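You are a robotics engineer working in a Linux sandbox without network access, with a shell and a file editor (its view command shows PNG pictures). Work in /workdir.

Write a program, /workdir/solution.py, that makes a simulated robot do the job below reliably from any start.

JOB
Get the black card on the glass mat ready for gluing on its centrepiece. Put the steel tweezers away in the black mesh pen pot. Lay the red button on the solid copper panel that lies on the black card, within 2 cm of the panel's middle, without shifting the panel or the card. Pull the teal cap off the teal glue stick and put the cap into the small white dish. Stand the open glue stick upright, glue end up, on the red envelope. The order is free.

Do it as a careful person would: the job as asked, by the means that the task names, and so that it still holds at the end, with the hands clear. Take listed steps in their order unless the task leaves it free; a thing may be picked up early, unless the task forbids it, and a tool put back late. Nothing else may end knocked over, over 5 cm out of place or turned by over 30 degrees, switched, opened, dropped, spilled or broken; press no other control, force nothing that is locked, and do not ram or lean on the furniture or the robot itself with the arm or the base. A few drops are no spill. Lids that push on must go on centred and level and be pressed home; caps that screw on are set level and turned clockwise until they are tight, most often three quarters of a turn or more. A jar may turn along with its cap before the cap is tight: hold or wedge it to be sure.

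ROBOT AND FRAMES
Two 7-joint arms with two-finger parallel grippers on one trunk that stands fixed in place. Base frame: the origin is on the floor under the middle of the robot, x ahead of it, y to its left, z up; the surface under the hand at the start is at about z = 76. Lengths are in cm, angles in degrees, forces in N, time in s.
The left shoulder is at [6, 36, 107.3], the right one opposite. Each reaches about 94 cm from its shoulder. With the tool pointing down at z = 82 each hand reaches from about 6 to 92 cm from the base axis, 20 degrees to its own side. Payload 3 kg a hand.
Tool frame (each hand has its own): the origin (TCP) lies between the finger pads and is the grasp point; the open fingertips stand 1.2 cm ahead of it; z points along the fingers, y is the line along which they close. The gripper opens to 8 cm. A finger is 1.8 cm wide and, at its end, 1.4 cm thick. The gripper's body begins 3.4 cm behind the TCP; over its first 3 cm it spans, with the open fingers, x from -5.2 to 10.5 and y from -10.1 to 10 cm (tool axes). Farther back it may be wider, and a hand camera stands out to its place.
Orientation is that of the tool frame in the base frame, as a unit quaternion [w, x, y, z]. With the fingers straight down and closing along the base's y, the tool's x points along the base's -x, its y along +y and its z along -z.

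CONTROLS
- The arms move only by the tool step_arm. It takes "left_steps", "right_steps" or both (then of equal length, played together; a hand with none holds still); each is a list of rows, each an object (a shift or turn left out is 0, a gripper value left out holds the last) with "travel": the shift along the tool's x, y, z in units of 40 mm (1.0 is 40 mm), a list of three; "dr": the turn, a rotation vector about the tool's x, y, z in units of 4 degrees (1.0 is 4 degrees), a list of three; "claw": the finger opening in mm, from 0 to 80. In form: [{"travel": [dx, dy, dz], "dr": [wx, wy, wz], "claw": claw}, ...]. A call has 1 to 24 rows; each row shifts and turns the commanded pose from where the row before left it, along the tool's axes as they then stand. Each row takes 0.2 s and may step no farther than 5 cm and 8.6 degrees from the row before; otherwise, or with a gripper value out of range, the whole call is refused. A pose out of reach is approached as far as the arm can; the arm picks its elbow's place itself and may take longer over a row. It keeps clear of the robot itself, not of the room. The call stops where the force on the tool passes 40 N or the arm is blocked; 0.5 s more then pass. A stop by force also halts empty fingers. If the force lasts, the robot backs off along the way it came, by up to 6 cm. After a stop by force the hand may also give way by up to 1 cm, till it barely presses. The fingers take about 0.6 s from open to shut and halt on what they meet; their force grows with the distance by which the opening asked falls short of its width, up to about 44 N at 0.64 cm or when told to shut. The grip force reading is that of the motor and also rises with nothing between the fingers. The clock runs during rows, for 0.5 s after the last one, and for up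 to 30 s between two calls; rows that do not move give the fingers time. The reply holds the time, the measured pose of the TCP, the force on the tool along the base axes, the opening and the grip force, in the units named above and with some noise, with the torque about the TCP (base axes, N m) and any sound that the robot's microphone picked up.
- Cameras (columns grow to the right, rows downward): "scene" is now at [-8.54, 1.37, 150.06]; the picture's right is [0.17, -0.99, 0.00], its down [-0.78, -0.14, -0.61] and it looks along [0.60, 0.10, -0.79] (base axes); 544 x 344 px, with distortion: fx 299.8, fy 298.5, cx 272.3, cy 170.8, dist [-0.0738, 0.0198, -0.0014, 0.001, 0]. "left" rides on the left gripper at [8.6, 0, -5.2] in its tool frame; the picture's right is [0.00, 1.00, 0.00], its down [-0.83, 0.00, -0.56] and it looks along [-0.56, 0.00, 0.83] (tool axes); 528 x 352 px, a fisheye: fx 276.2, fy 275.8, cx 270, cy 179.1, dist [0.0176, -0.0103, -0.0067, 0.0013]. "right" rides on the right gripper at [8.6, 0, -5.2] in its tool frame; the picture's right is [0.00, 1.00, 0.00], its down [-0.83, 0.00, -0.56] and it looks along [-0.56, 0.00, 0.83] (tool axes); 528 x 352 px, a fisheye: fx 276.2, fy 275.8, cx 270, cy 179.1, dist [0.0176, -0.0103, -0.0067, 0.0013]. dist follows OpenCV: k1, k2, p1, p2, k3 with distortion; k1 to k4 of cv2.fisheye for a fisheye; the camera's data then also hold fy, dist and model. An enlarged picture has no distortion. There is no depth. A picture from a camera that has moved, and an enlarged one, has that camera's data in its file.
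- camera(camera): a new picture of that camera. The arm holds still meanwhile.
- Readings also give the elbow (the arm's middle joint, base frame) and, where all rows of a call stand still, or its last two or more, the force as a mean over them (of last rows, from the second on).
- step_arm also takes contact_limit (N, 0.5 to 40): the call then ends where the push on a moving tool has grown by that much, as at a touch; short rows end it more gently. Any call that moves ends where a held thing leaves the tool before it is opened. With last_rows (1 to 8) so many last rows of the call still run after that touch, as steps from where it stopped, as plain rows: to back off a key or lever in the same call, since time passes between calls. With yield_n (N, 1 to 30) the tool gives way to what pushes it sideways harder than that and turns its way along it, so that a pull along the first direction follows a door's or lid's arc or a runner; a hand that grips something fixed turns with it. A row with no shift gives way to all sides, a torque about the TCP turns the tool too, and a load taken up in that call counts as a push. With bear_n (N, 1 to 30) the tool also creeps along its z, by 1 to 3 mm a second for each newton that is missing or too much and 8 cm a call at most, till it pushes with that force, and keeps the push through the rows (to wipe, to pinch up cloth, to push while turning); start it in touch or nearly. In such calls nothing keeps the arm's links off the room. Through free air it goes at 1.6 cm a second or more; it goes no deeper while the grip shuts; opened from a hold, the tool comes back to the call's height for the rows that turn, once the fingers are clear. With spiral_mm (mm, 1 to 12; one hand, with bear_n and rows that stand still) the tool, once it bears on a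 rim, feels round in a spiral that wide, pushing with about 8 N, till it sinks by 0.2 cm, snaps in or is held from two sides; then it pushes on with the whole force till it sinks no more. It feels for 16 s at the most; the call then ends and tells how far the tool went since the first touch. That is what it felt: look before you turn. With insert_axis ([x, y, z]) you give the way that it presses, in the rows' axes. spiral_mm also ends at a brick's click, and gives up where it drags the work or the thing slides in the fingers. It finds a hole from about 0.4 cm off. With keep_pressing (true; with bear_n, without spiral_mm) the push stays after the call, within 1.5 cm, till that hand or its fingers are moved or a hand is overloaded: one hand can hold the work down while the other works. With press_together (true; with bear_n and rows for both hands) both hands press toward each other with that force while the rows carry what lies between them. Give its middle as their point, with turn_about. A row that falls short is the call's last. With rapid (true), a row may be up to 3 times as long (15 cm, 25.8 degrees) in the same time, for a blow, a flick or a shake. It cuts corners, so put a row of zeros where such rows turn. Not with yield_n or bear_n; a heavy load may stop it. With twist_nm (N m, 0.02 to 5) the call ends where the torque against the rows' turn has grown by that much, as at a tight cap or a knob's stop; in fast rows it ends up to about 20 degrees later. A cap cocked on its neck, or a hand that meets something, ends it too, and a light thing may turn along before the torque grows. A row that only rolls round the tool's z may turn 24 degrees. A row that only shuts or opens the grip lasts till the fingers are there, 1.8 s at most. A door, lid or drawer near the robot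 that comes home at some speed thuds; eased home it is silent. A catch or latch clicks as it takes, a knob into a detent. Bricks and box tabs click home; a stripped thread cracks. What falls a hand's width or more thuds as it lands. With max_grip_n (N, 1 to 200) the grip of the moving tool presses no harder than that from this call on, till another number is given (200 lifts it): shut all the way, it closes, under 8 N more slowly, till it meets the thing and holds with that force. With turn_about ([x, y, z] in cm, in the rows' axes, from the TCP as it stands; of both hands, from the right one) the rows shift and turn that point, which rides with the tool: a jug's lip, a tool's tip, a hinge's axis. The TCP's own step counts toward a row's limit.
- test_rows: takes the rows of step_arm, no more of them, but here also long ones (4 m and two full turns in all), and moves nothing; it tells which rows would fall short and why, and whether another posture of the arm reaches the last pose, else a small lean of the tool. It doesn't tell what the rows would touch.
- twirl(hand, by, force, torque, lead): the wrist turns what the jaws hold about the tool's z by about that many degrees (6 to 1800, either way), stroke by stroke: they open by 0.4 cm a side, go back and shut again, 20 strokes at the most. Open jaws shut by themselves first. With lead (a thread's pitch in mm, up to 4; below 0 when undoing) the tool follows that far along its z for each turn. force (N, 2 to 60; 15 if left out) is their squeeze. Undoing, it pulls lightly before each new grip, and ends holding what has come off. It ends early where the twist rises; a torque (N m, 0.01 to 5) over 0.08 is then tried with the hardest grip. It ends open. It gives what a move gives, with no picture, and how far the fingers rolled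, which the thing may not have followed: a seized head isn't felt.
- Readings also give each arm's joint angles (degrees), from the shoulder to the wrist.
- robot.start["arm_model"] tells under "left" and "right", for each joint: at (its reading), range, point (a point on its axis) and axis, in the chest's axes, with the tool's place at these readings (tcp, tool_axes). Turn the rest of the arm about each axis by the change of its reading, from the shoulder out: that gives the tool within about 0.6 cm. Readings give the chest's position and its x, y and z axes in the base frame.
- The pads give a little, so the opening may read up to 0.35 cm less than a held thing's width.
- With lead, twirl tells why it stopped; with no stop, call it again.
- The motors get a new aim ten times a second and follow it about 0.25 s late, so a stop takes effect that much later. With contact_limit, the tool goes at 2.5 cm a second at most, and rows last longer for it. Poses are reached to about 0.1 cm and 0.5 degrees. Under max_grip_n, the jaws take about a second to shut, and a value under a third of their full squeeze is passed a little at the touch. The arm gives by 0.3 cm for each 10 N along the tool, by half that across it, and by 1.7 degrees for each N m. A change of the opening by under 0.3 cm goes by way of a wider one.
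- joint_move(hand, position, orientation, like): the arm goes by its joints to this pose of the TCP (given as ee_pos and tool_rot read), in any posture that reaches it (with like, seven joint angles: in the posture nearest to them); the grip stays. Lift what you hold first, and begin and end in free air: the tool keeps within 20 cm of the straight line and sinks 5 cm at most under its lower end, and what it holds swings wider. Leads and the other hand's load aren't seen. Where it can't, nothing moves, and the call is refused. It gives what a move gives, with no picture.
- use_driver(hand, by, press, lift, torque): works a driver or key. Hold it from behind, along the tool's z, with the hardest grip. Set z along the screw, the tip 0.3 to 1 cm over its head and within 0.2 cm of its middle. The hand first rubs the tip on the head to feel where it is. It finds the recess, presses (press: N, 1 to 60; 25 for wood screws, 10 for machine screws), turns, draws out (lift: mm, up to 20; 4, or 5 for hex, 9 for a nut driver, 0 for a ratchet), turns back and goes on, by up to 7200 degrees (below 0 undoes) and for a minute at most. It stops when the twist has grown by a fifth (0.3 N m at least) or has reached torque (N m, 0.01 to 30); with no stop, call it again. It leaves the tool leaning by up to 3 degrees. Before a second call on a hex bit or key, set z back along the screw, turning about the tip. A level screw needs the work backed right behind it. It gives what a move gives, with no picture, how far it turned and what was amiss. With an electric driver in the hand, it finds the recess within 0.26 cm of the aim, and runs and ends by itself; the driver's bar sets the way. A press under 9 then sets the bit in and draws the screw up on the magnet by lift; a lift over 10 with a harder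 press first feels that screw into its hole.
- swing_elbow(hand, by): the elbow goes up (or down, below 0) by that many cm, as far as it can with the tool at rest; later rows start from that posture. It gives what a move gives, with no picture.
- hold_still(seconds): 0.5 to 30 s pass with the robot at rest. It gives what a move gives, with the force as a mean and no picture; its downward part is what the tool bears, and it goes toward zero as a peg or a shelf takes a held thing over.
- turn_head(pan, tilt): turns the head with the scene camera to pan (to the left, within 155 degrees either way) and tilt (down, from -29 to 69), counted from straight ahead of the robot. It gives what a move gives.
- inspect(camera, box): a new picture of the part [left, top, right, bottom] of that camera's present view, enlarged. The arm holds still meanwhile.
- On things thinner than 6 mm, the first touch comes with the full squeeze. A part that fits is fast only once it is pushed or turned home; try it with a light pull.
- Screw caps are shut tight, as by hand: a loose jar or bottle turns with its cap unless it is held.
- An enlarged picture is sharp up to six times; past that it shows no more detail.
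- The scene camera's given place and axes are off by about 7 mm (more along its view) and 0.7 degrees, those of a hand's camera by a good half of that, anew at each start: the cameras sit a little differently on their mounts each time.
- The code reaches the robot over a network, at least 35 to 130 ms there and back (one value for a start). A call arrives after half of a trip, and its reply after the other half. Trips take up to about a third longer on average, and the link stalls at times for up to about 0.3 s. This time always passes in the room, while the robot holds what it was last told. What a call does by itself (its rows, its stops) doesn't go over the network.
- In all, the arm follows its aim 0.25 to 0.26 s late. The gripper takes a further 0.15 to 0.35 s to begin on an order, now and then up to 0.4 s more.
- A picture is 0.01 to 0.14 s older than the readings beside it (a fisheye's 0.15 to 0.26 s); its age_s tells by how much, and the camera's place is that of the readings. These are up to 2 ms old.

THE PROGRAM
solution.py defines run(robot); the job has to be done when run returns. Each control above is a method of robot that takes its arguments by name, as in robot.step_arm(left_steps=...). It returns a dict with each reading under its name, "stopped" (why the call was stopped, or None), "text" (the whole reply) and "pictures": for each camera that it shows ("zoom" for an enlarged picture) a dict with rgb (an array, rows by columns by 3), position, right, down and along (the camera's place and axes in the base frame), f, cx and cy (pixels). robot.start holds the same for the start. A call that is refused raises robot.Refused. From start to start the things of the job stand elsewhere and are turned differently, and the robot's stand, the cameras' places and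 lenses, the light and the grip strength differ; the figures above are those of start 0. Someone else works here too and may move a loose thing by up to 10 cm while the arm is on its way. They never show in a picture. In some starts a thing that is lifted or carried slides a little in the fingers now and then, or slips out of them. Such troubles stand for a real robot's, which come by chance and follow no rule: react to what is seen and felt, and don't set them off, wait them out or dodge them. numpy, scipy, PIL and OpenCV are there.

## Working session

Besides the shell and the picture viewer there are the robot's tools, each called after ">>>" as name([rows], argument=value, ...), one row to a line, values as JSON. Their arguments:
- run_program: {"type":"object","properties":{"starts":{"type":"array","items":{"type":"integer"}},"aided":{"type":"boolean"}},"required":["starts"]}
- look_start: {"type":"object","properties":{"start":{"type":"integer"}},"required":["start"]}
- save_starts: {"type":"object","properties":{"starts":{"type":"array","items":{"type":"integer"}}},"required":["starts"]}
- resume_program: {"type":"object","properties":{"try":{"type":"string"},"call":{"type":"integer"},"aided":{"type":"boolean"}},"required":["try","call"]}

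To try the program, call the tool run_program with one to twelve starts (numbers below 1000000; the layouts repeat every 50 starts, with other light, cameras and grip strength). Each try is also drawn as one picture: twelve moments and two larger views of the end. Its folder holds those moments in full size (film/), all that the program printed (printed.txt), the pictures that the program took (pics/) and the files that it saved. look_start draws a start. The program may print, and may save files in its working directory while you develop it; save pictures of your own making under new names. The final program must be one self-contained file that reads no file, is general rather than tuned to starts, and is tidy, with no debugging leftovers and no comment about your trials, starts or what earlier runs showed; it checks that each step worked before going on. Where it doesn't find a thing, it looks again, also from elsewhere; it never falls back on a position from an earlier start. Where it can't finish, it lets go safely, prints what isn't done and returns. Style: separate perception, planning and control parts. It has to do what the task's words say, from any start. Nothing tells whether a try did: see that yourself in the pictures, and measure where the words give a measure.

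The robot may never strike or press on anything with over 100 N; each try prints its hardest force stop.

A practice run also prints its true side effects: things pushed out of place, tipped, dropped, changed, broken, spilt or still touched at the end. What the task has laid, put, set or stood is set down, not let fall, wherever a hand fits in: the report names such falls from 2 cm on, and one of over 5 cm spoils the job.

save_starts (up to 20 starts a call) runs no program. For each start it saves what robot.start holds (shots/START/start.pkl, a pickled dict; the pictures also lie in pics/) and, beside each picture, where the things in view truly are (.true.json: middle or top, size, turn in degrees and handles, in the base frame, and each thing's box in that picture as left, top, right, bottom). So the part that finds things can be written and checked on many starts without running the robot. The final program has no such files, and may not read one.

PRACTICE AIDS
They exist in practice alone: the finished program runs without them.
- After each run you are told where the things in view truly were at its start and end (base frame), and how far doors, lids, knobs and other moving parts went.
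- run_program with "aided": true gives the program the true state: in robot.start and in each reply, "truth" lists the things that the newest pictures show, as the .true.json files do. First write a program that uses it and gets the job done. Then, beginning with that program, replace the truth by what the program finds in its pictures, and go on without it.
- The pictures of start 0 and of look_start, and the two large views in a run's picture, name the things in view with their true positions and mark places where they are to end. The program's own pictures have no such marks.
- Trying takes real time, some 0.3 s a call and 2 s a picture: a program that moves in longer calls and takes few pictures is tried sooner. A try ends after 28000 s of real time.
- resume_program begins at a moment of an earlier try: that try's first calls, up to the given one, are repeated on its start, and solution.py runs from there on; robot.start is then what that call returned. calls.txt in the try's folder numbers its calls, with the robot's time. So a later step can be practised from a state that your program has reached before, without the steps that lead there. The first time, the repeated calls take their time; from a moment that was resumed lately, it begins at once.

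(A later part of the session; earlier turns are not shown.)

```bash
cd /workdir && wc -l src/*.py && cat build.sh && cat src/e_job.py
```

```text
   205 src/a_common.py
   152 src/b1_views.py
   143 src/b2_search.py
   113 src/b3_shapes.py
    82 src/b4_calibration.py
   237 src/b5_eyes.py
   296 src/c2_grips.py
   318 src/c_planning.py
   124 src/d_control.py
   436 src/e_job.py
  2106 total
#!/bin/bash
# build.sh truth|dev|final
cd /workdir
case $1 in
 truth) cat src/a_common.py dev/truth_eyes.py src/c_planning.py src/c2_grips.py src/d_control.py src/e_job.py $2 dev/spy.py > solution.py;;
 dev) cat src/a_common.py src/b*.py src/c_planning.py src/c2_grips.py src/d_control.py src/e_job.py $2 dev/spy.py > solution.py;;
 final) cat src/a_common.py src/b*.py src/c_planning.py src/c2_grips.py src/d_control.py src/e_job.py > solution.py;;
esac
python3 -m py_compile solution.py && wc -l solution.py
# ======================================================================================
# The job
# ======================================================================================

GOALS = {'button': 'the button on the middle of the copper panel',
         'tweezers': 'the tweezers in the pen pot',
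         'stick': 'the open glue stick upright on the envelope',
         'cap': 'the cap in the dish'}
PLACES = {'button': 'panel', 'tweezers': 'pot', 'stick': 'envelope', 'cap': 'dish'}
ROLLING = {'stick', 'cap'}
MOST_PICKS = 7  # tries to pick one thing up
PATIENCE = 4    # setbacks in a row before a load is put aside


def has_moved(before, now):
    turned = apart(before.pose, now.pose)[1] if now.lying else 0.0
    pens = max((np.abs(np.subtract(a, b)).max() for a, b in zip(before.pens, now.pens)), default=0.0)
    return level_distance(before.at, now.at) > 1.0 or turned > (20.0 if now.name == 'cap' else 8.0) or pens > 1.5


def is_done(name, things):
    thing, place = things.get(name), things.get(PLACES[name])
    if thing is None or place is None:
        return False
    if name == 'stick':
        offset = np.abs(carry(inverse(place.pose), thing.at[None])[0, :2])
        return thing.upright and not thing.capped and (offset < np.array(ENVELOPE_SIZE) / 2 - STICK_RADIUS).all()
    tolerance = {'button': 1.5, 'tweezers': POT_RADIUS, 'cap': DISH_RADIUS - CAP_RADIUS}[name]
    return level_distance(thing.at, place.at) < tolerance


class Job:
    def __init__(self, robot):
        self.robot = robot
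        readings = dict(robot.start)
        self.left, self.right = self.arms = [Arm(robot, side, readings) for side in ('left', 'right')]
        self.eyes = Eyes(robot, self.arms)
        self.things = {}
        self.fallen = {}  # what has slipped and not been set down since, as it was held last
        self.setbacks = 0  # in a row
        self.dead_ends = {arm: [] for arm in self.arms}  # postures that an arm did not get to
        self.chance = np.random.default_rng(0)

    # ---- Getting an arm somewhere ----------------------------------------------------

    def other(self, arm):
        return self.left if arm is self.right else self.right

    def room(self, arm, gap=None, skip=None, into=None, mate=None, close_by=False):
        """mate: a posture of the other arm, if not its present one; close_by: the hands work together."""
        things = [thing for name, thing in self.things.items() if name != skip]
        other = self.other(arm)
        balls = other.model.all_balls(other.posture if mate is None else mate)
        return Room(things, arm.model, gap or arm.gap, arm.load, balls, not close_by, into)

    def room_alone(self, arm, **options):
        return self.room(arm, mate=self.other(arm).model.parked, **options)

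    def travel(self, arm, posture):
        """To a posture by the joints, or else straight to its pose. Returns whether there was a way."""
        route = plan_swing(self.room(arm), arm.posture, posture)
        if route is not None and all(arm.swing(via) for via in route):
            return True
        glide = plan_glide(self.room(arm), arm.posture, arm.model.poses(posture[None])[0])
        if glide is None or np.abs(glide[1] - posture).max() > 45:
            return False
        arm.move(*glide[0])
        return True

    def swing(self, arm, posture):
        """Travels to a posture; the other arm makes way if need be."""
        mate = self.other(arm)
        if not (self.travel(arm, posture) or self.travel(mate, mate.model.parked) and self.travel(arm, posture)):
            raise Setback(f'no clear way for the {arm.side} arm')

    def park(self, arm):
        """To its own side, where it is in no way and hides nothing."""
        if np.abs(arm.model.parked - arm.posture).max() > 8:
            self.swing(arm, arm.model.parked)

    def can_follow(self, room, posture, poses, tolerance=0.0):
        postures, followed = room.model.follow(posture[None], path_through(poses, piece_counts(poses))[None])
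        return followed[0] and room.slack(postures[0]).min() >= -tolerance

    def go_to(self, arm, poses, postures, room):
        """To the first of the poses, in a posture from which the rest can be followed."""
        mate = self.other(arm)
        if mate.load is None or self.room(arm).arm_slack(postures).min() < 0:
            self.park(mate)
        self.dead_ends[arm].append(postures[0])  # until the arm has got there
        gently = arm.load is not None or np.abs(postures[0] - arm.posture).max() < 25
        glide = plan_glide(self.room(arm), arm.posture, poses[0]) if gently else None
        if (glide and arm.model.strain(glide[1]) < arm.model.strain(postures[0]) + 1.0
                and self.can_follow(room, glide[1], poses)):
            arm.move(*glide[0])
        else:
            self.swing(arm, postures[0])
            if apart(arm.aim, poses[0])[0] > 0.3:
                arm.move(poses[0])
        self.dead_ends[arm].pop()

    def vary(self, arm, posture):
        """An extra cost, so that what has failed is tried in another way."""
        failures = sum(np.abs(posture - dead_end).max() < 25 for dead_end in self.dead_ends[arm])
        return 2.0 * failures + self.chance.uniform(0, 0.4 * self.setbacks)

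    def choose(self, arms, reaches, **room_options):
        """The best arm and reach, with the room that was assumed. arms gives each arm's extra cost."""
        options = []
        for arm, extra in arms.items():
            room = self.room_alone(arm, **room_options)
            rated = rate(reaches, room)[:40]
            if rated:
                in_the_way = self.room(arm).arm_slack(np.array([reach.postures[0] for reach in rated])) < 0
                for reach, crossed in zip(rated, in_the_way):
                    travel = np.abs(reach.postures[0] - arm.posture).max() / 300 + 0.5 * crossed
                    options.append((reach.cost + travel + extra + self.vary(arm, reach.postures[0]), arm, reach, room))
        if not options:
            raise Setback('no way to reach it clear of other things')
        return min(options, key=lambda option: option[0])[1:]

    def retreat(self, arm, start, length=7.0):
        arm.move(start, plan_retreat(self.room(arm), arm.posture, start, length), step=1.5)

    def back_off(self, arm, opening):
        """Lets go and takes the hand away without touching what it held."""
        arm.open(opening)
        self.retreat(arm, backed(arm.aim, 5.0))

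    # ---- Looking ---------------------------------------------------------------------

    def tour(self, arms, kind):
        """Pictures of the desk from the lookouts."""
        for arm in self.arms:
            if arm.aim[2, 3] > TRAVEL_HEIGHT + 10:
                arm.move(lifted(arm.aim, TRAVEL_HEIGHT - arm.aim[2, 3]))  # out from between the lamps
        views = []
        for arm in arms:
            self.park(self.other(arm))
            if arm.load is None:
                arm.open(8.0)
            for posture, strain in zip(*arm.model.solve(np.array(lookouts(arm.model.sign, kind)))):
                if np.isfinite(strain) and self.room(arm).slack(posture[None])[0] > 0 and self.travel(arm, posture):
                    views.append(self.eyes.take(arm))
        return views

    def survey(self):
        """Finds everything anew; for what is missing it looks from elsewhere too."""
        arms = [arm for arm in self.arms if arm.load is None] or self.arms
        held = {arm.load.name: arm.load for arm in self.arms if arm.load}
        views, missing = [], set()
        for effort in ('usual', 'elsewhere', 'ends', 'guess'):
            strays = (missing | set(self.fallen)) & ROLLING
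            if effort == 'ends' and not missing & ROLLING:
                continue
            if effort != 'guess':
                views += self.tour(arms, effort)
            believed, known = {**self.fallen, **self.things}, self.eyes.calibrate(views)
            found = self.eyes.survey(views, believed, held, strays, effort == 'guess') if known else {}
            missing = (set(GOALS) | set(PLACES.values())) - set(found) - set(held)
            stick = found.get('stick') or held.get('stick')
            if stick is None or stick.capped:
                missing.discard('cap')
            self.things.update(found)
            if not missing:
                break
        for name in missing:
            print(f'the {name} is nowhere to be seen')
            self.things.pop(name, None)

    def look_again(self, arm, name):
        """Updates the named thing and what stands near it; returns whether it was seen."""
        seen = self.eyes.close_look(arm, name, self.things)
        self.things.update(seen)
        return name in seen

    def home_in(self, name, arms, make_reaches, prepare=None, **room_options):
        """Goes along a reach up to its last but one pose, looking at the named thing on the way.

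        The reach follows small corrections; where the thing has been moved, it is planned anew.
        Returns the arm and the last pose.
        """
        for attempt in range(5):
            if name not in self.things:
                raise LostSight(f'the {name} has not been found')
            arm, reach, room = self.choose(arms, make_reaches(self.things[name]), **room_options)
            poses, planned = reach.poses, self.things[name]
            if prepare:
                prepare(arm)
            self.go_to(arm, poses, reach.postures, room)
            for stage in range(len(poses) - 1):
                seen = self.look_again(arm, name)
                if not seen and stage == 0:
                    raise LostSight(f'the {name} is not in sight')
                doubtful = not seen and attempt < 2  # if it is there each time from afar, the fingers only hide it
                now = self.things[name]
                change = now.pose @ inverse(planned.pose) if now.lying else shift(now.at - planned.at)
                ahead = [arm.aim] + [change @ pose for pose in poses[stage + 1:]]
                clear = self.can_follow(self.room(arm, **room_options), arm.posture, ahead, 0.3)
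                if doubtful or has_moved(planned, now) or not clear:
                    print(f'things have changed on the way to the {name}; planning anew')
                    if stage:
                        arm.move(came_from)
                    break
                if len(ahead) == 2:
                    return arm, ahead[-1]
                came_from = arm.aim
                if arm.creep(ahead[1], limit=5.0):
                    arm.move(came_from)
                    raise Setback(f'touched something on the way to the {name}')
        raise Setback(f'could not get lined up with the {name}')

    # ---- Picking up and setting down -------------------------------------------------

    def trouble_ahead(self, arm, thing):
        """The cost of putting the stick or the tweezers in their place, if this arm picks them up."""
        name, place = thing.name, self.things[PLACES[thing.name]]
        if name not in ('stick', 'tweezers'):
            return 0.0
        last = self.other(arm) if name == 'tweezers' or thing.capped and thing.upright else arm
        room = self.room_alone(last, gap=WIDTH[name][1], skip=name, into=place.name)
        rated = rate(ways_to_place(Thing(name, inverse(last_grip(name))), place), room)
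        return rated[0].cost if rated else 10.0

    def kind_of_grip(self, name):
        """The opening and what makes the grips: the usual ones, or for a tight place narrower or slanted ones."""
        for wider, slant in ((0.0, False), (-0.9, False), (0.9, True)):
            opening = OPENING[name] + wider
            rooms = [self.room_alone(arm, gap=opening, skip=name, into='dish') for arm in self.arms]
            grips = partial(grips_on, opening=opening, mat=self.things['mat'], slant_in=rooms[0] if slant else None)
            if any(rate(grips(self.things[name]), room) for room in rooms):
                return opening, grips
        raise Setback(f'no room for the fingers around the {name}')

    def barely_holds(self, arm):
        """Whether the capped stick has slid down to the fingertips' corners, which then sink deeper into it."""
        return arm.load.capped and arm.gap < arm.width - 0.05 and self.eyes.hangs_low(arm)

    def pick(self, name):
        arms = {arm: self.trouble_ahead(arm, self.things[name]) for arm in self.arms}
        opening, grips = self.kind_of_grip(name)
        arm, grip = self.home_in(name, arms, grips, lambda arm: arm.open(opening), gap=opening, skip=name, into='dish')
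        thing = squared(self.things[name], grip)
        if name in ('button', 'tweezers'):
            in_place = not arm.creep(lifted(grip, 0.8)) and arm.feel_down(1.6) and arm.pose[2, 3] < grip[2, 3] + 0.7
            thing = replace(thing, pose=lifted(thing.pose, arm.pose[2, 3] - grip[2, 3]))
        else:
            in_place = not arm.creep(grip)
        if not (in_place and arm.grip(thing, *WIDTH[name])):
            self.back_off(arm, opening)
            raise Setback(f'missed the {name}')
        del self.things[name]
        self.retreat(arm, lifted(arm.aim, 0.6), min(HOVER[name], 7.0))
        if self.barely_holds(arm):
            self.let_go(arm)
            raise Setback(f'the {name} slid in the fingers')
        print(f'holding the {name}')

    def set_down(self, arm, pose):
        """Lowers the load until it rests, near the expected pose, and lets go."""
        name = arm.load.name
        touched = arm.creep(lifted(pose, 0.9), limit=2.5, step=0.25) or arm.feel_down(2.4)
        if not touched or arm.pose[2, 3] - pose[2, 3] > MOST_SLIDE - 0.2:
            arm.move(lifted(arm.aim, 14.0 if name == 'tweezers' else 3.0), step=1.5)
            raise Setback(f'the {name} did not come to rest at the right height')
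        if name == 'button':
            arm.move(lifted(arm.aim, 0.2))  # so that the opening fingers do not drag the panel
        self.things[name] = arm.held()
        self.fallen.pop(name, None)
        self.back_off(arm, arm.width + RELEASE[name])
        if not self.look_again(arm, name):
            raise LostSight(f'the {name} is not where it was set down')
        print(f'set the {name} down')

    def put_in_place(self, arm):
        name = PLACES[arm.load.name]
        _, pose = self.home_in(name, {arm: 0.0}, lambda place: ways_to_place(arm.load, place),
                               gap=arm.width + RELEASE[arm.load.name], into=name)
        self.set_down(arm, pose)

    def put_aside(self, arm):
        """Sets the load down on a bare part of the desk."""
        rooms = [Room(self.things.values(), hand.model, OPENING[arm.load.name]) for hand in self.arms]
        _, reach, room = self.choose({arm: 0.0}, ways_aside(arm.load, self.things, rooms))
        self.go_to(arm, reach.poses, reach.postures, room)
        arm.creep(reach.poses[1])
        self.set_down(arm, reach.poses[2])

    # ---- Work for two hands ----------------------------------------------------------

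    def meet(self, holder):
        """Brings the other hand to grip what the holder has. Returns that hand."""
        taker, name = self.other(holder), holder.load.name
        pairs = meetings(holder.load, taker.model.sign, self.things)
        holder_room = self.room_alone(holder)
        firsts = {reach.tag: reach for reach in rate([pair[0] for pair in pairs], holder_room)}
        seconds = rate([pair[1] for pair in pairs if pair[1].tag in firsts], self.room_alone(taker, gap=OPENING[name]))
        options = [(firsts[second.tag], second) for second in seconds]
        options.sort(key=lambda pair: pair[0].cost + pair[1].cost + self.vary(holder, pair[0].postures[-1]))
        for first, second in options:
            if self.room(taker, mate=first.postures[-1], close_by=True).arm_slack(second.postures).min() >= 0:
                break
        else:
            raise Setback('no room for the hands to meet')
        self.go_to(holder, first.poses[::-1], first.postures[::-1], holder_room)
        if self.barely_holds(holder):
            self.put_aside(holder)
            raise Setback(f'the {name} slid in the fingers')
        taker.open(OPENING[name])
        far = backed(second.poses[0], 6)
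        if not self.travel(taker, taker.model.converge(second.postures[:1], far[None], 6)[0][0]):
            raise Setback(f'no clear way for the {taker.side} arm')
        in_thing = inverse(first.poses[-1] @ holder.load.pose) @ second.poses[-1]
        taker.move(second.poses[0])
        holder.load = self.eyes.look_at_load(holder, taker)
        grip = holder.pose @ holder.load.pose @ in_thing
        if taker.creep(backed(grip, 4.0)) or taker.creep(grip) or not taker.grip(holder.held(), *WIDTH[name]):
            taker.open(OPENING[name])
            taker.move(backed(taker.aim, 12.0), step=1.5)
            raise Setback(f'the {taker.side} hand did not get hold of the {name}')
        return taker

    def hand_over_tweezers(self, holder):
        self.meet(holder)
        holder.open(3.0)
        holder.move(backed(holder.aim, 9.0), step=1.5)

    def pull_cap(self, holder):
        """The other hand takes the stick's body, and the holder draws the cap off."""
        taker = self.meet(holder)
        stick, whole = taker.held(), holder.load
        cap = Thing('cap', inverse(holder.pose) @ stick.pose @ shift((STICK_SHOULDER + CAP_LENGTH / 2) * Z))
        holder.load, holder.heard, axis = None, '', stick.pose[:3, 2]
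        try:
            holder.move(shift(1.0 * axis) @ holder.aim, step=0.2)
            holder.move(shift((PULL - 1.0) * axis) @ holder.aim, step=0.6)
        except Setback:
            if 'pop' not in holder.heard:
                holder.open(OPENING['stick'])
                holder.move(backed(holder.aim, 9.0), step=1.5)
                raise
        holder.move(backed(holder.aim, 6.0), step=1.5)
        parted = 'pop' in holder.heard or holder.gripping and taker.gripping
        holder.load, taker.load.capped = cap if parted else whole, not parted
        holder.check_load()
        taker.check_load()
        print('pulled the cap off')

    # ---- The whole -------------------------------------------------------------------

    def carry_on(self, arm):
        """The next step for what this hand holds."""
        load = arm.load
        if self.setbacks >= PATIENCE + 3:
            self.let_go(arm)
        elif self.setbacks >= PATIENCE or not can_stand(load):
            self.put_aside(arm)
        elif load.name == 'tweezers' and load.pose[2, 0] > -0.8:
            self.hand_over_tweezers(arm)
        elif load.capped and inverse(load.pose)[2, 3] > STICK_SHOULDER:
            self.pull_cap(arm)
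        else:
            self.put_in_place(arm)

    def wants_work(self, name):
        """Whether a thing has yet to be put in its place; what fell there by chance is set down properly."""
        if name not in self.things or PLACES[name] not in self.things:
            return False
        return not is_done(name, self.things) or name in self.fallen or self.things[name].lying

    def note_slip(self, thing):
        """Tweezers that hung over the pot's mouth are in the pot, unless they are seen elsewhere."""
        pot = self.things.get('pot')
        if thing.name == 'tweezers' and not thing.lying and pot and level_distance(thing.at, pot.at) < POT_RADIUS:
            fall = thing.at[2] - pot.at[2] - TWEEZERS_LENGTH / 2
            self.things['tweezers'] = replace(thing, pose=lifted(thing.pose, -fall))
        elif thing.name != 'tweezers':
            self.fallen[thing.name] = thing

    def let_go(self, arm):
        """Lowers the load where it is until it rests, and opens the hand."""
        arm.creep(lifted(arm.aim, DESK - arm.aim[2, 3]), limit=2.5)
        self.things[arm.load.name] = arm.held()
        self.back_off(arm, arm.width + RELEASE[arm.load.name])

    def finish(self):
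        """Empties the hands, takes them out of the way and tells how the job stands."""
        for step in (self.put_aside, self.let_go, self.park):
            for arm in self.arms:
                if arm.load or step == self.park:
                    try:
                        step(arm)
                    except Setback as setback:
                        print(f'setback: {setback}')
        for name, goal in GOALS.items():
            print(f'{"done" if is_done(name, self.things) else "NOT done"}: {goal}')

    def work(self):
        picks = dict.fromkeys(GOALS, 0)
        stale, checked = True, False
        while self.setbacks < 3 * PATIENCE:
            holding = [arm for arm in self.arms if arm.load]
            todo = [name for name in GOALS if self.wants_work(name) and picks[name] < MOST_PICKS]
            todo.sort(key=lambda name: picks[name] // 2)  # the other steps may clear the way for one that is stuck
            try:
                for arm in holding:
                    arm.check_load()
                if stale:
                    self.survey()
                    stale, checked = False, True
                    continue
                elif holding:
                    checked = False
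                    self.carry_on(max(holding, key=lambda arm: arm.load.name == 'stick'))
                elif todo:
                    self.setbacks = picks[todo[0]]
                    picks[todo[0]] += 1
                    checked = False
                    self.pick(todo[0])
                elif not checked:
                    stale = True
                else:
                    break
                self.setbacks = 0
            except Setback as setback:
                print(f'setback: {setback}')
                self.setbacks += 1
                stale = stale or isinstance(setback, LostSight)
                if isinstance(setback, Slip):
                    self.note_slip(setback.thing)


def run(robot):
    job = Job(robot)
    job.work()
    job.finish()
```

```bash
cd /workdir && cat src/a_common.py src/d_control.py
```

```text
"""Gets a card ready for gluing: button on the copper panel, tweezers in the pen pot,
glue stick opened and stood on the envelope, its cap in the dish.

The parts, in order: the things and their measures, perception (pictures to poses),
planning (poses to collision-free motions), control (motions to robot calls), and the job.
Lengths are in cm, angles in degrees, forces in N; a pose is a 4 x 4 matrix in the base frame.
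"""
import copy
import itertools
import time
from dataclasses import dataclass, field, replace
from functools import cached_property, partial

import cv2
import numpy as np
from scipy.optimize import least_squares
from scipy.spatial.transform import Rotation

# ======================================================================================
# The things and their measures
# ======================================================================================

DESK = 76.0
MAT = DESK + 0.5
DESK_EDGE = 46.2                        # from the mat's middle to the desk's near edge
WORK_AREA = (12.0, 104.0, -46.0, 54.0)  # x from, x to, y from, y to

BUTTON_RADIUS, BUTTON_HEIGHT = 1.06, 0.38
TWEEZERS_LENGTH, TWEEZERS_HEIGHT = 12.0, 0.55
STICK_RADIUS, STICK_SHOULDER, STICK_LENGTH, GLUE_RADIUS = 1.22, 6.4, 8.7, 0.92
CAP_RADIUS, CAP_LENGTH = 1.25, 3.3
CAPPED_LENGTH = STICK_SHOULDER + CAP_LENGTH
POT_RADIUS, POT_FOOT_RADIUS, POT_HEIGHT, POT_FLOOR = 4.0, 3.65, 9.8, 0.35
PEN_RADIUS, PEN_LENGTH = 0.5, 14.1
DISH_RADIUS, DISH_FLOOR_RADIUS, DISH_HEIGHT, DISH_FLOOR = 5.5, 3.3, 2.4, 0.8
PANEL_SIZE, ENVELOPE_SIZE, MAT_SIZE = (11.7, 7.8), (16.2, 11.4), (61.0, 38.0)

X, Y, Z = np.eye(3)


@dataclass
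class Thing:
    """Where a thing is.

    The origin is the middle of its underside, except for the tweezers and the cap (their
    middle). The tweezers' x points to the handle, the stick's z to its glue end and the
    cap's z to its closed end.
    """
    name: str
    pose: np.ndarray
    capped: bool = False                      # of the stick
    pens: list = field(default_factory=list)  # of the pot: (foot, top) of each pen
    evidence: float = 0.0                     # of the lying cap or stick: that its ends have been told apart

    @property
    def at(self):
        return self.pose[:3, 3]

    @property
    def upright(self):
        return abs(self.pose[2, 2]) > 0.8

    @property
    def lying(self):
        """Whether it is a long thing on its side."""
        return self.upright if self.name == 'tweezers' else not self.upright

    def balls(self):
        """Its bulk as rows of x, y, z, radius in its own frame."""
        if self.name == 'button':
            return np.array([[0.8 * np.cos(a), 0.8 * np.sin(a), 0.2, 0.25] for a in np.arange(8) * np.pi / 4])
        if self.name == 'tweezers':
            return np.array([[x, 0, 0, np.interp(x, [-6, -2, 1, 6], [0.1, 0.6, 0.65, 0.4])]
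                             for x in np.linspace(-5.9, 5.6, 13)])
        if self.name == 'cap':
            return np.array([[0, 0, z, CAP_RADIUS] for z in (-0.6, 0.6)])
        length = CAPPED_LENGTH if self.capped else STICK_LENGTH
        return np.array([[0, 0, z, CAP_RADIUS] for z in np.linspace(1.1, length - 1.1, 7)])


class Setback(Exception):
    """A step did not work; the job goes on from what is then seen and felt."""


class LostSight(Setback):
    """A thing is no longer where it was believed to be."""


class Slip(LostSight):
    """A thing has left the fingers; thing is where it was held last."""

    def __init__(self, thing):
        super().__init__(f'the {thing.name} slipped out of the fingers')
        self.thing = thing


def unit(v):
    return np.asarray(v, float) / np.linalg.norm(v, axis=-1, keepdims=True)


def heading(angle):
    a = np.radians(angle)
    return np.stack([np.cos(a), np.sin(a), np.zeros_like(a)], -1)


def shift(offset):
    pose = np.eye(4)
    pose[:3, 3] = offset
    return pose


def turn(axis, angle):
    pose = np.eye(4)
    pose[:3, :3] = Rotation.from_rotvec(axis * angle, degrees=True).as_matrix()
    return pose


def as_pose(numbers):
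    """Three shifts and a rotation vector as a pose; stacks give stacks."""
    numbers = np.asarray(numbers, float)
    poses = np.broadcast_to(np.eye(4), numbers.shape[:-1] + (4, 4)).copy()
    poses[..., :3, :3] = Rotation.from_rotvec(numbers[..., 3:], degrees=True).as_matrix()
    poses[..., :3, 3] = numbers[..., :3]
    return poses


def frame(origin, z, x):
    """The pose with this origin and z axis, and its x axis as near to x as can be."""
    z = unit(z)
    x = unit(x - z * np.dot(x, z))
    pose = shift(origin)
    pose[:3, :3] = np.stack([x, np.cross(z, x), z], 1)
    return pose


def backed(pose, distance):
    return pose @ shift(-distance * Z)


def lifted(pose, height):
    return shift(height * Z) @ pose


def inverse(pose):
    return np.linalg.inv(pose)


def carry(poses, points):
    """Points (k, 3) of a frame, for one pose or a stack of them, in the base frame."""
    return points @ np.swapaxes(poses[..., :3, :3], -1, -2) + poses[..., None, :3, 3]


def apart(a, b):
    """Distance and angle between two poses."""
    angle = np.degrees(Rotation.from_matrix(a[:3, :3].T @ b[:3, :3]).magnitude())
    return np.linalg.norm(a[:3, 3] - b[:3, 3]), angle


def level_distance(a, b):
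    return np.linalg.norm(np.asarray(a)[..., :2] - np.asarray(b)[..., :2], axis=-1)


def between(a, b, shares):
    """Poses along the straight way from pose a to pose b."""
    shares = np.asarray(shares, float)[:, None]
    swing = Rotation.from_matrix(a[:3, :3].T @ b[:3, :3]).as_rotvec()
    poses = np.tile(np.eye(4), (len(shares), 1, 1))
    poses[:, :3, :3] = a[:3, :3] @ Rotation.from_rotvec(swing * shares).as_matrix()
    poses[:, :3, 3] = a[:3, 3] + (b[:3, 3] - a[:3, 3]) * shares
    return poses


def distance_to_rod(points, a, b):
    along = np.clip((points - a) @ (b - a) / ((b - a) @ (b - a)), 0, 1)
    return np.linalg.norm(points - a - along[..., None] * (b - a), axis=-1)


def box_points(low, high, spacing):
    """Points all over the faces of a box."""
    ticks = [np.linspace(a, b, max(2, int(np.ceil((b - a) / spacing)) + 1)) for a, b in zip(low, high)]
    points = np.array(list(itertools.product(*ticks)))
    return points[(np.isclose(points, low) | np.isclose(points, high)).any(1)]


# The hand in its tool frame, as boxes (low corner, high corner).
FINGERTIP = 1.2
HAND_BOXES = [
    ((-2.1, -10.3, -6.5), (2.1, 10.3, -3.5)),    # body, front
    ((-2.9, -10.3, -12.5), (2.9, 10.3, -6.5)),   # body, back
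    ((-2.4, -8.8, -15.3), (2.4, 8.8, -12.5)),    # wrist grip
    ((-5.2, -1.8, -8.4), (-3.0, 1.8, -4.6)),     # block
    ((7.4, -1.3, -8.4), (10.5, 1.3, -5.3)),      # camera
    ((2.9, -0.6, -9.8), (7.4, 0.6, -7.8)),       # its bracket
]


def finger_boxes(gap):
    boxes = []
    for side in (-1, 1):
        for inner, outer, back, front in ((0.0, 1.4, -1.0, FINGERTIP), (0.8, 2.7, -3.5, -1.0)):
            y0, y1 = sorted((side * (gap / 2 + inner), side * (gap / 2 + outer)))
            boxes.append(((-0.9, y0, back), (0.9, y1, front)))
    return boxes


# ======================================================================================
# Control
# ======================================================================================

def read_pose(readings, side):
    w, x, y, z = readings[side + '_tool_rot']
    pose = shift(readings[side + '_ee_pos'])
    pose[:3, :3] = Rotation.from_quat([x, y, z, w]).as_matrix()
    return pose


class Arm:
    """One arm with its gripper. Both arms share one dict of the latest readings."""

    MAX_ROWS, ROW_LENGTH, ROW_ANGLE = 24, 4.0, 4.0

    def __init__(self, robot, side, readings):
        self.robot, self.side, self.readings = robot, side, readings
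        self.model = ArmModel(robot.start['arm_model'][side], np.array(readings['chest position']))
        self.aim = self.pose  # the commanded pose, from which rows count
        self.load = None      # the held thing, with its pose in the tool frame
        self.width = 0.0      # the opening when it was gripped
        self.heard = ''       # the sounds during this arm's moves

    @property
    def pose(self):
        return read_pose(self.readings, self.side)

    @property
    def posture(self):
        return np.array(self.readings[self.side + '_joint angles'], float)

    @property
    def gap(self):
        return self.readings[self.side + '_finger_gap']

    @property
    def gripping(self):
        return self.gap > 0.4 * self.width

    def _note(self, reply):
        self.readings.update(reply)
        self.heard += str(reply.get('heard', ''))
        if reply['stopped'] or apart(self.pose, self.aim)[0] > 0.8:
            self.aim = self.pose
        self.check_load()
        return reply['stopped']

    def _step(self, rows, **options):
        return self._note(self.robot.step_arm(**{self.side + '_steps': rows}, **options))

    def check_load(self):
        if self.load is not None and not self.gripping:
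            lost, self.load = self.held(), None
            raise Slip(lost)

    def _run(self, goals, step, **options):
        """Goes straight through the goals; returns why it stopped early, or None."""
        poses = [self.aim] + list(goals)
        path = path_through(poses, piece_counts(poses, step, min(7.0, 3.0 * step)))
        for first in range(0, len(path) - 1, self.MAX_ROWS):
            part = path[first:first + self.MAX_ROWS + 1]
            moves = inverse(part[:-1]) @ part[1:]
            turns = Rotation.from_matrix(moves[:, :3, :3]).as_rotvec(degrees=True)
            rows = [{'travel': (move[:3, 3] / self.ROW_LENGTH).tolist(), 'dr': (swing / self.ROW_ANGLE).tolist()}
                    for move, swing in zip(moves, turns)]
            self.aim = part[-1]
            stopped = self._step(rows, **options)
            if stopped:
                return stopped
        return None

    def move(self, *goals, step=2.5):
        """Through free air."""
        stopped = self._run(goals, step)
        distance, angle = apart(self.pose, goals[-1])
        if stopped or distance > 1.0 or angle > 5.0:
            raise Setback(f'the {self.side} hand did not get there ({stopped})')

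    def creep(self, goal, limit=4.0, step=0.5):
        """Slowly; returns whether a touch ended the move."""
        return bool(self._run([goal], step, contact_limit=limit))

    def feel_down(self, depth):
        """Sinks by up to depth; returns whether it met something."""
        return self.creep(shift(-depth * Z) @ self.aim, limit=2.0, step=0.1)

    def swing(self, posture):
        """By the joints, in pieces short enough to keep to the planned way. Returns whether the robot agreed."""
        start = self.posture
        pieces = int(np.ceil((np.abs(posture - start) / [60, 45, 60, 45, 75, 60, 170]).max()))
        for target in np.linspace(start, posture, max(pieces, 1) + 1)[1:]:
            pose = self.model.poses(target[None])[0]
            x, y, z, w = Rotation.from_matrix(pose[:3, :3]).as_quat().tolist()
            try:
                reply = self.robot.joint_move(hand=self.side, position=pose[:3, 3].tolist(),
                                              orientation=[w, x, y, z], like=target.tolist())
            except self.robot.Refused:
                return False
            self.aim = pose
            if self._note(reply):
                raise Setback(f'the {self.side} arm was stopped ({reply["stopped"]})')
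        return True

    def open(self, gap):
        self.load = None
        if abs(self.gap - gap) > 0.25:
            self._step([{'claw': 10.0 * gap}])

    def grip(self, thing, least, most):
        """Shuts on a thing whose width should lie in this range; returns whether it does."""
        self._step([{'claw': 0.0}])
        if not least < self.gap < most:
            return False
        self.width = self.gap
        self.load = replace(thing, pose=inverse(self.pose) @ thing.pose)
        self.load.pose[1, 3] -= carry(self.load.pose, thing.balls()[:, :3])[:, 1].mean()  # the fingers centre it
        return True

    def held(self):
        """The held thing, in the base frame."""
        return replace(self.load, pose=self.pose @ self.load.pose)
```

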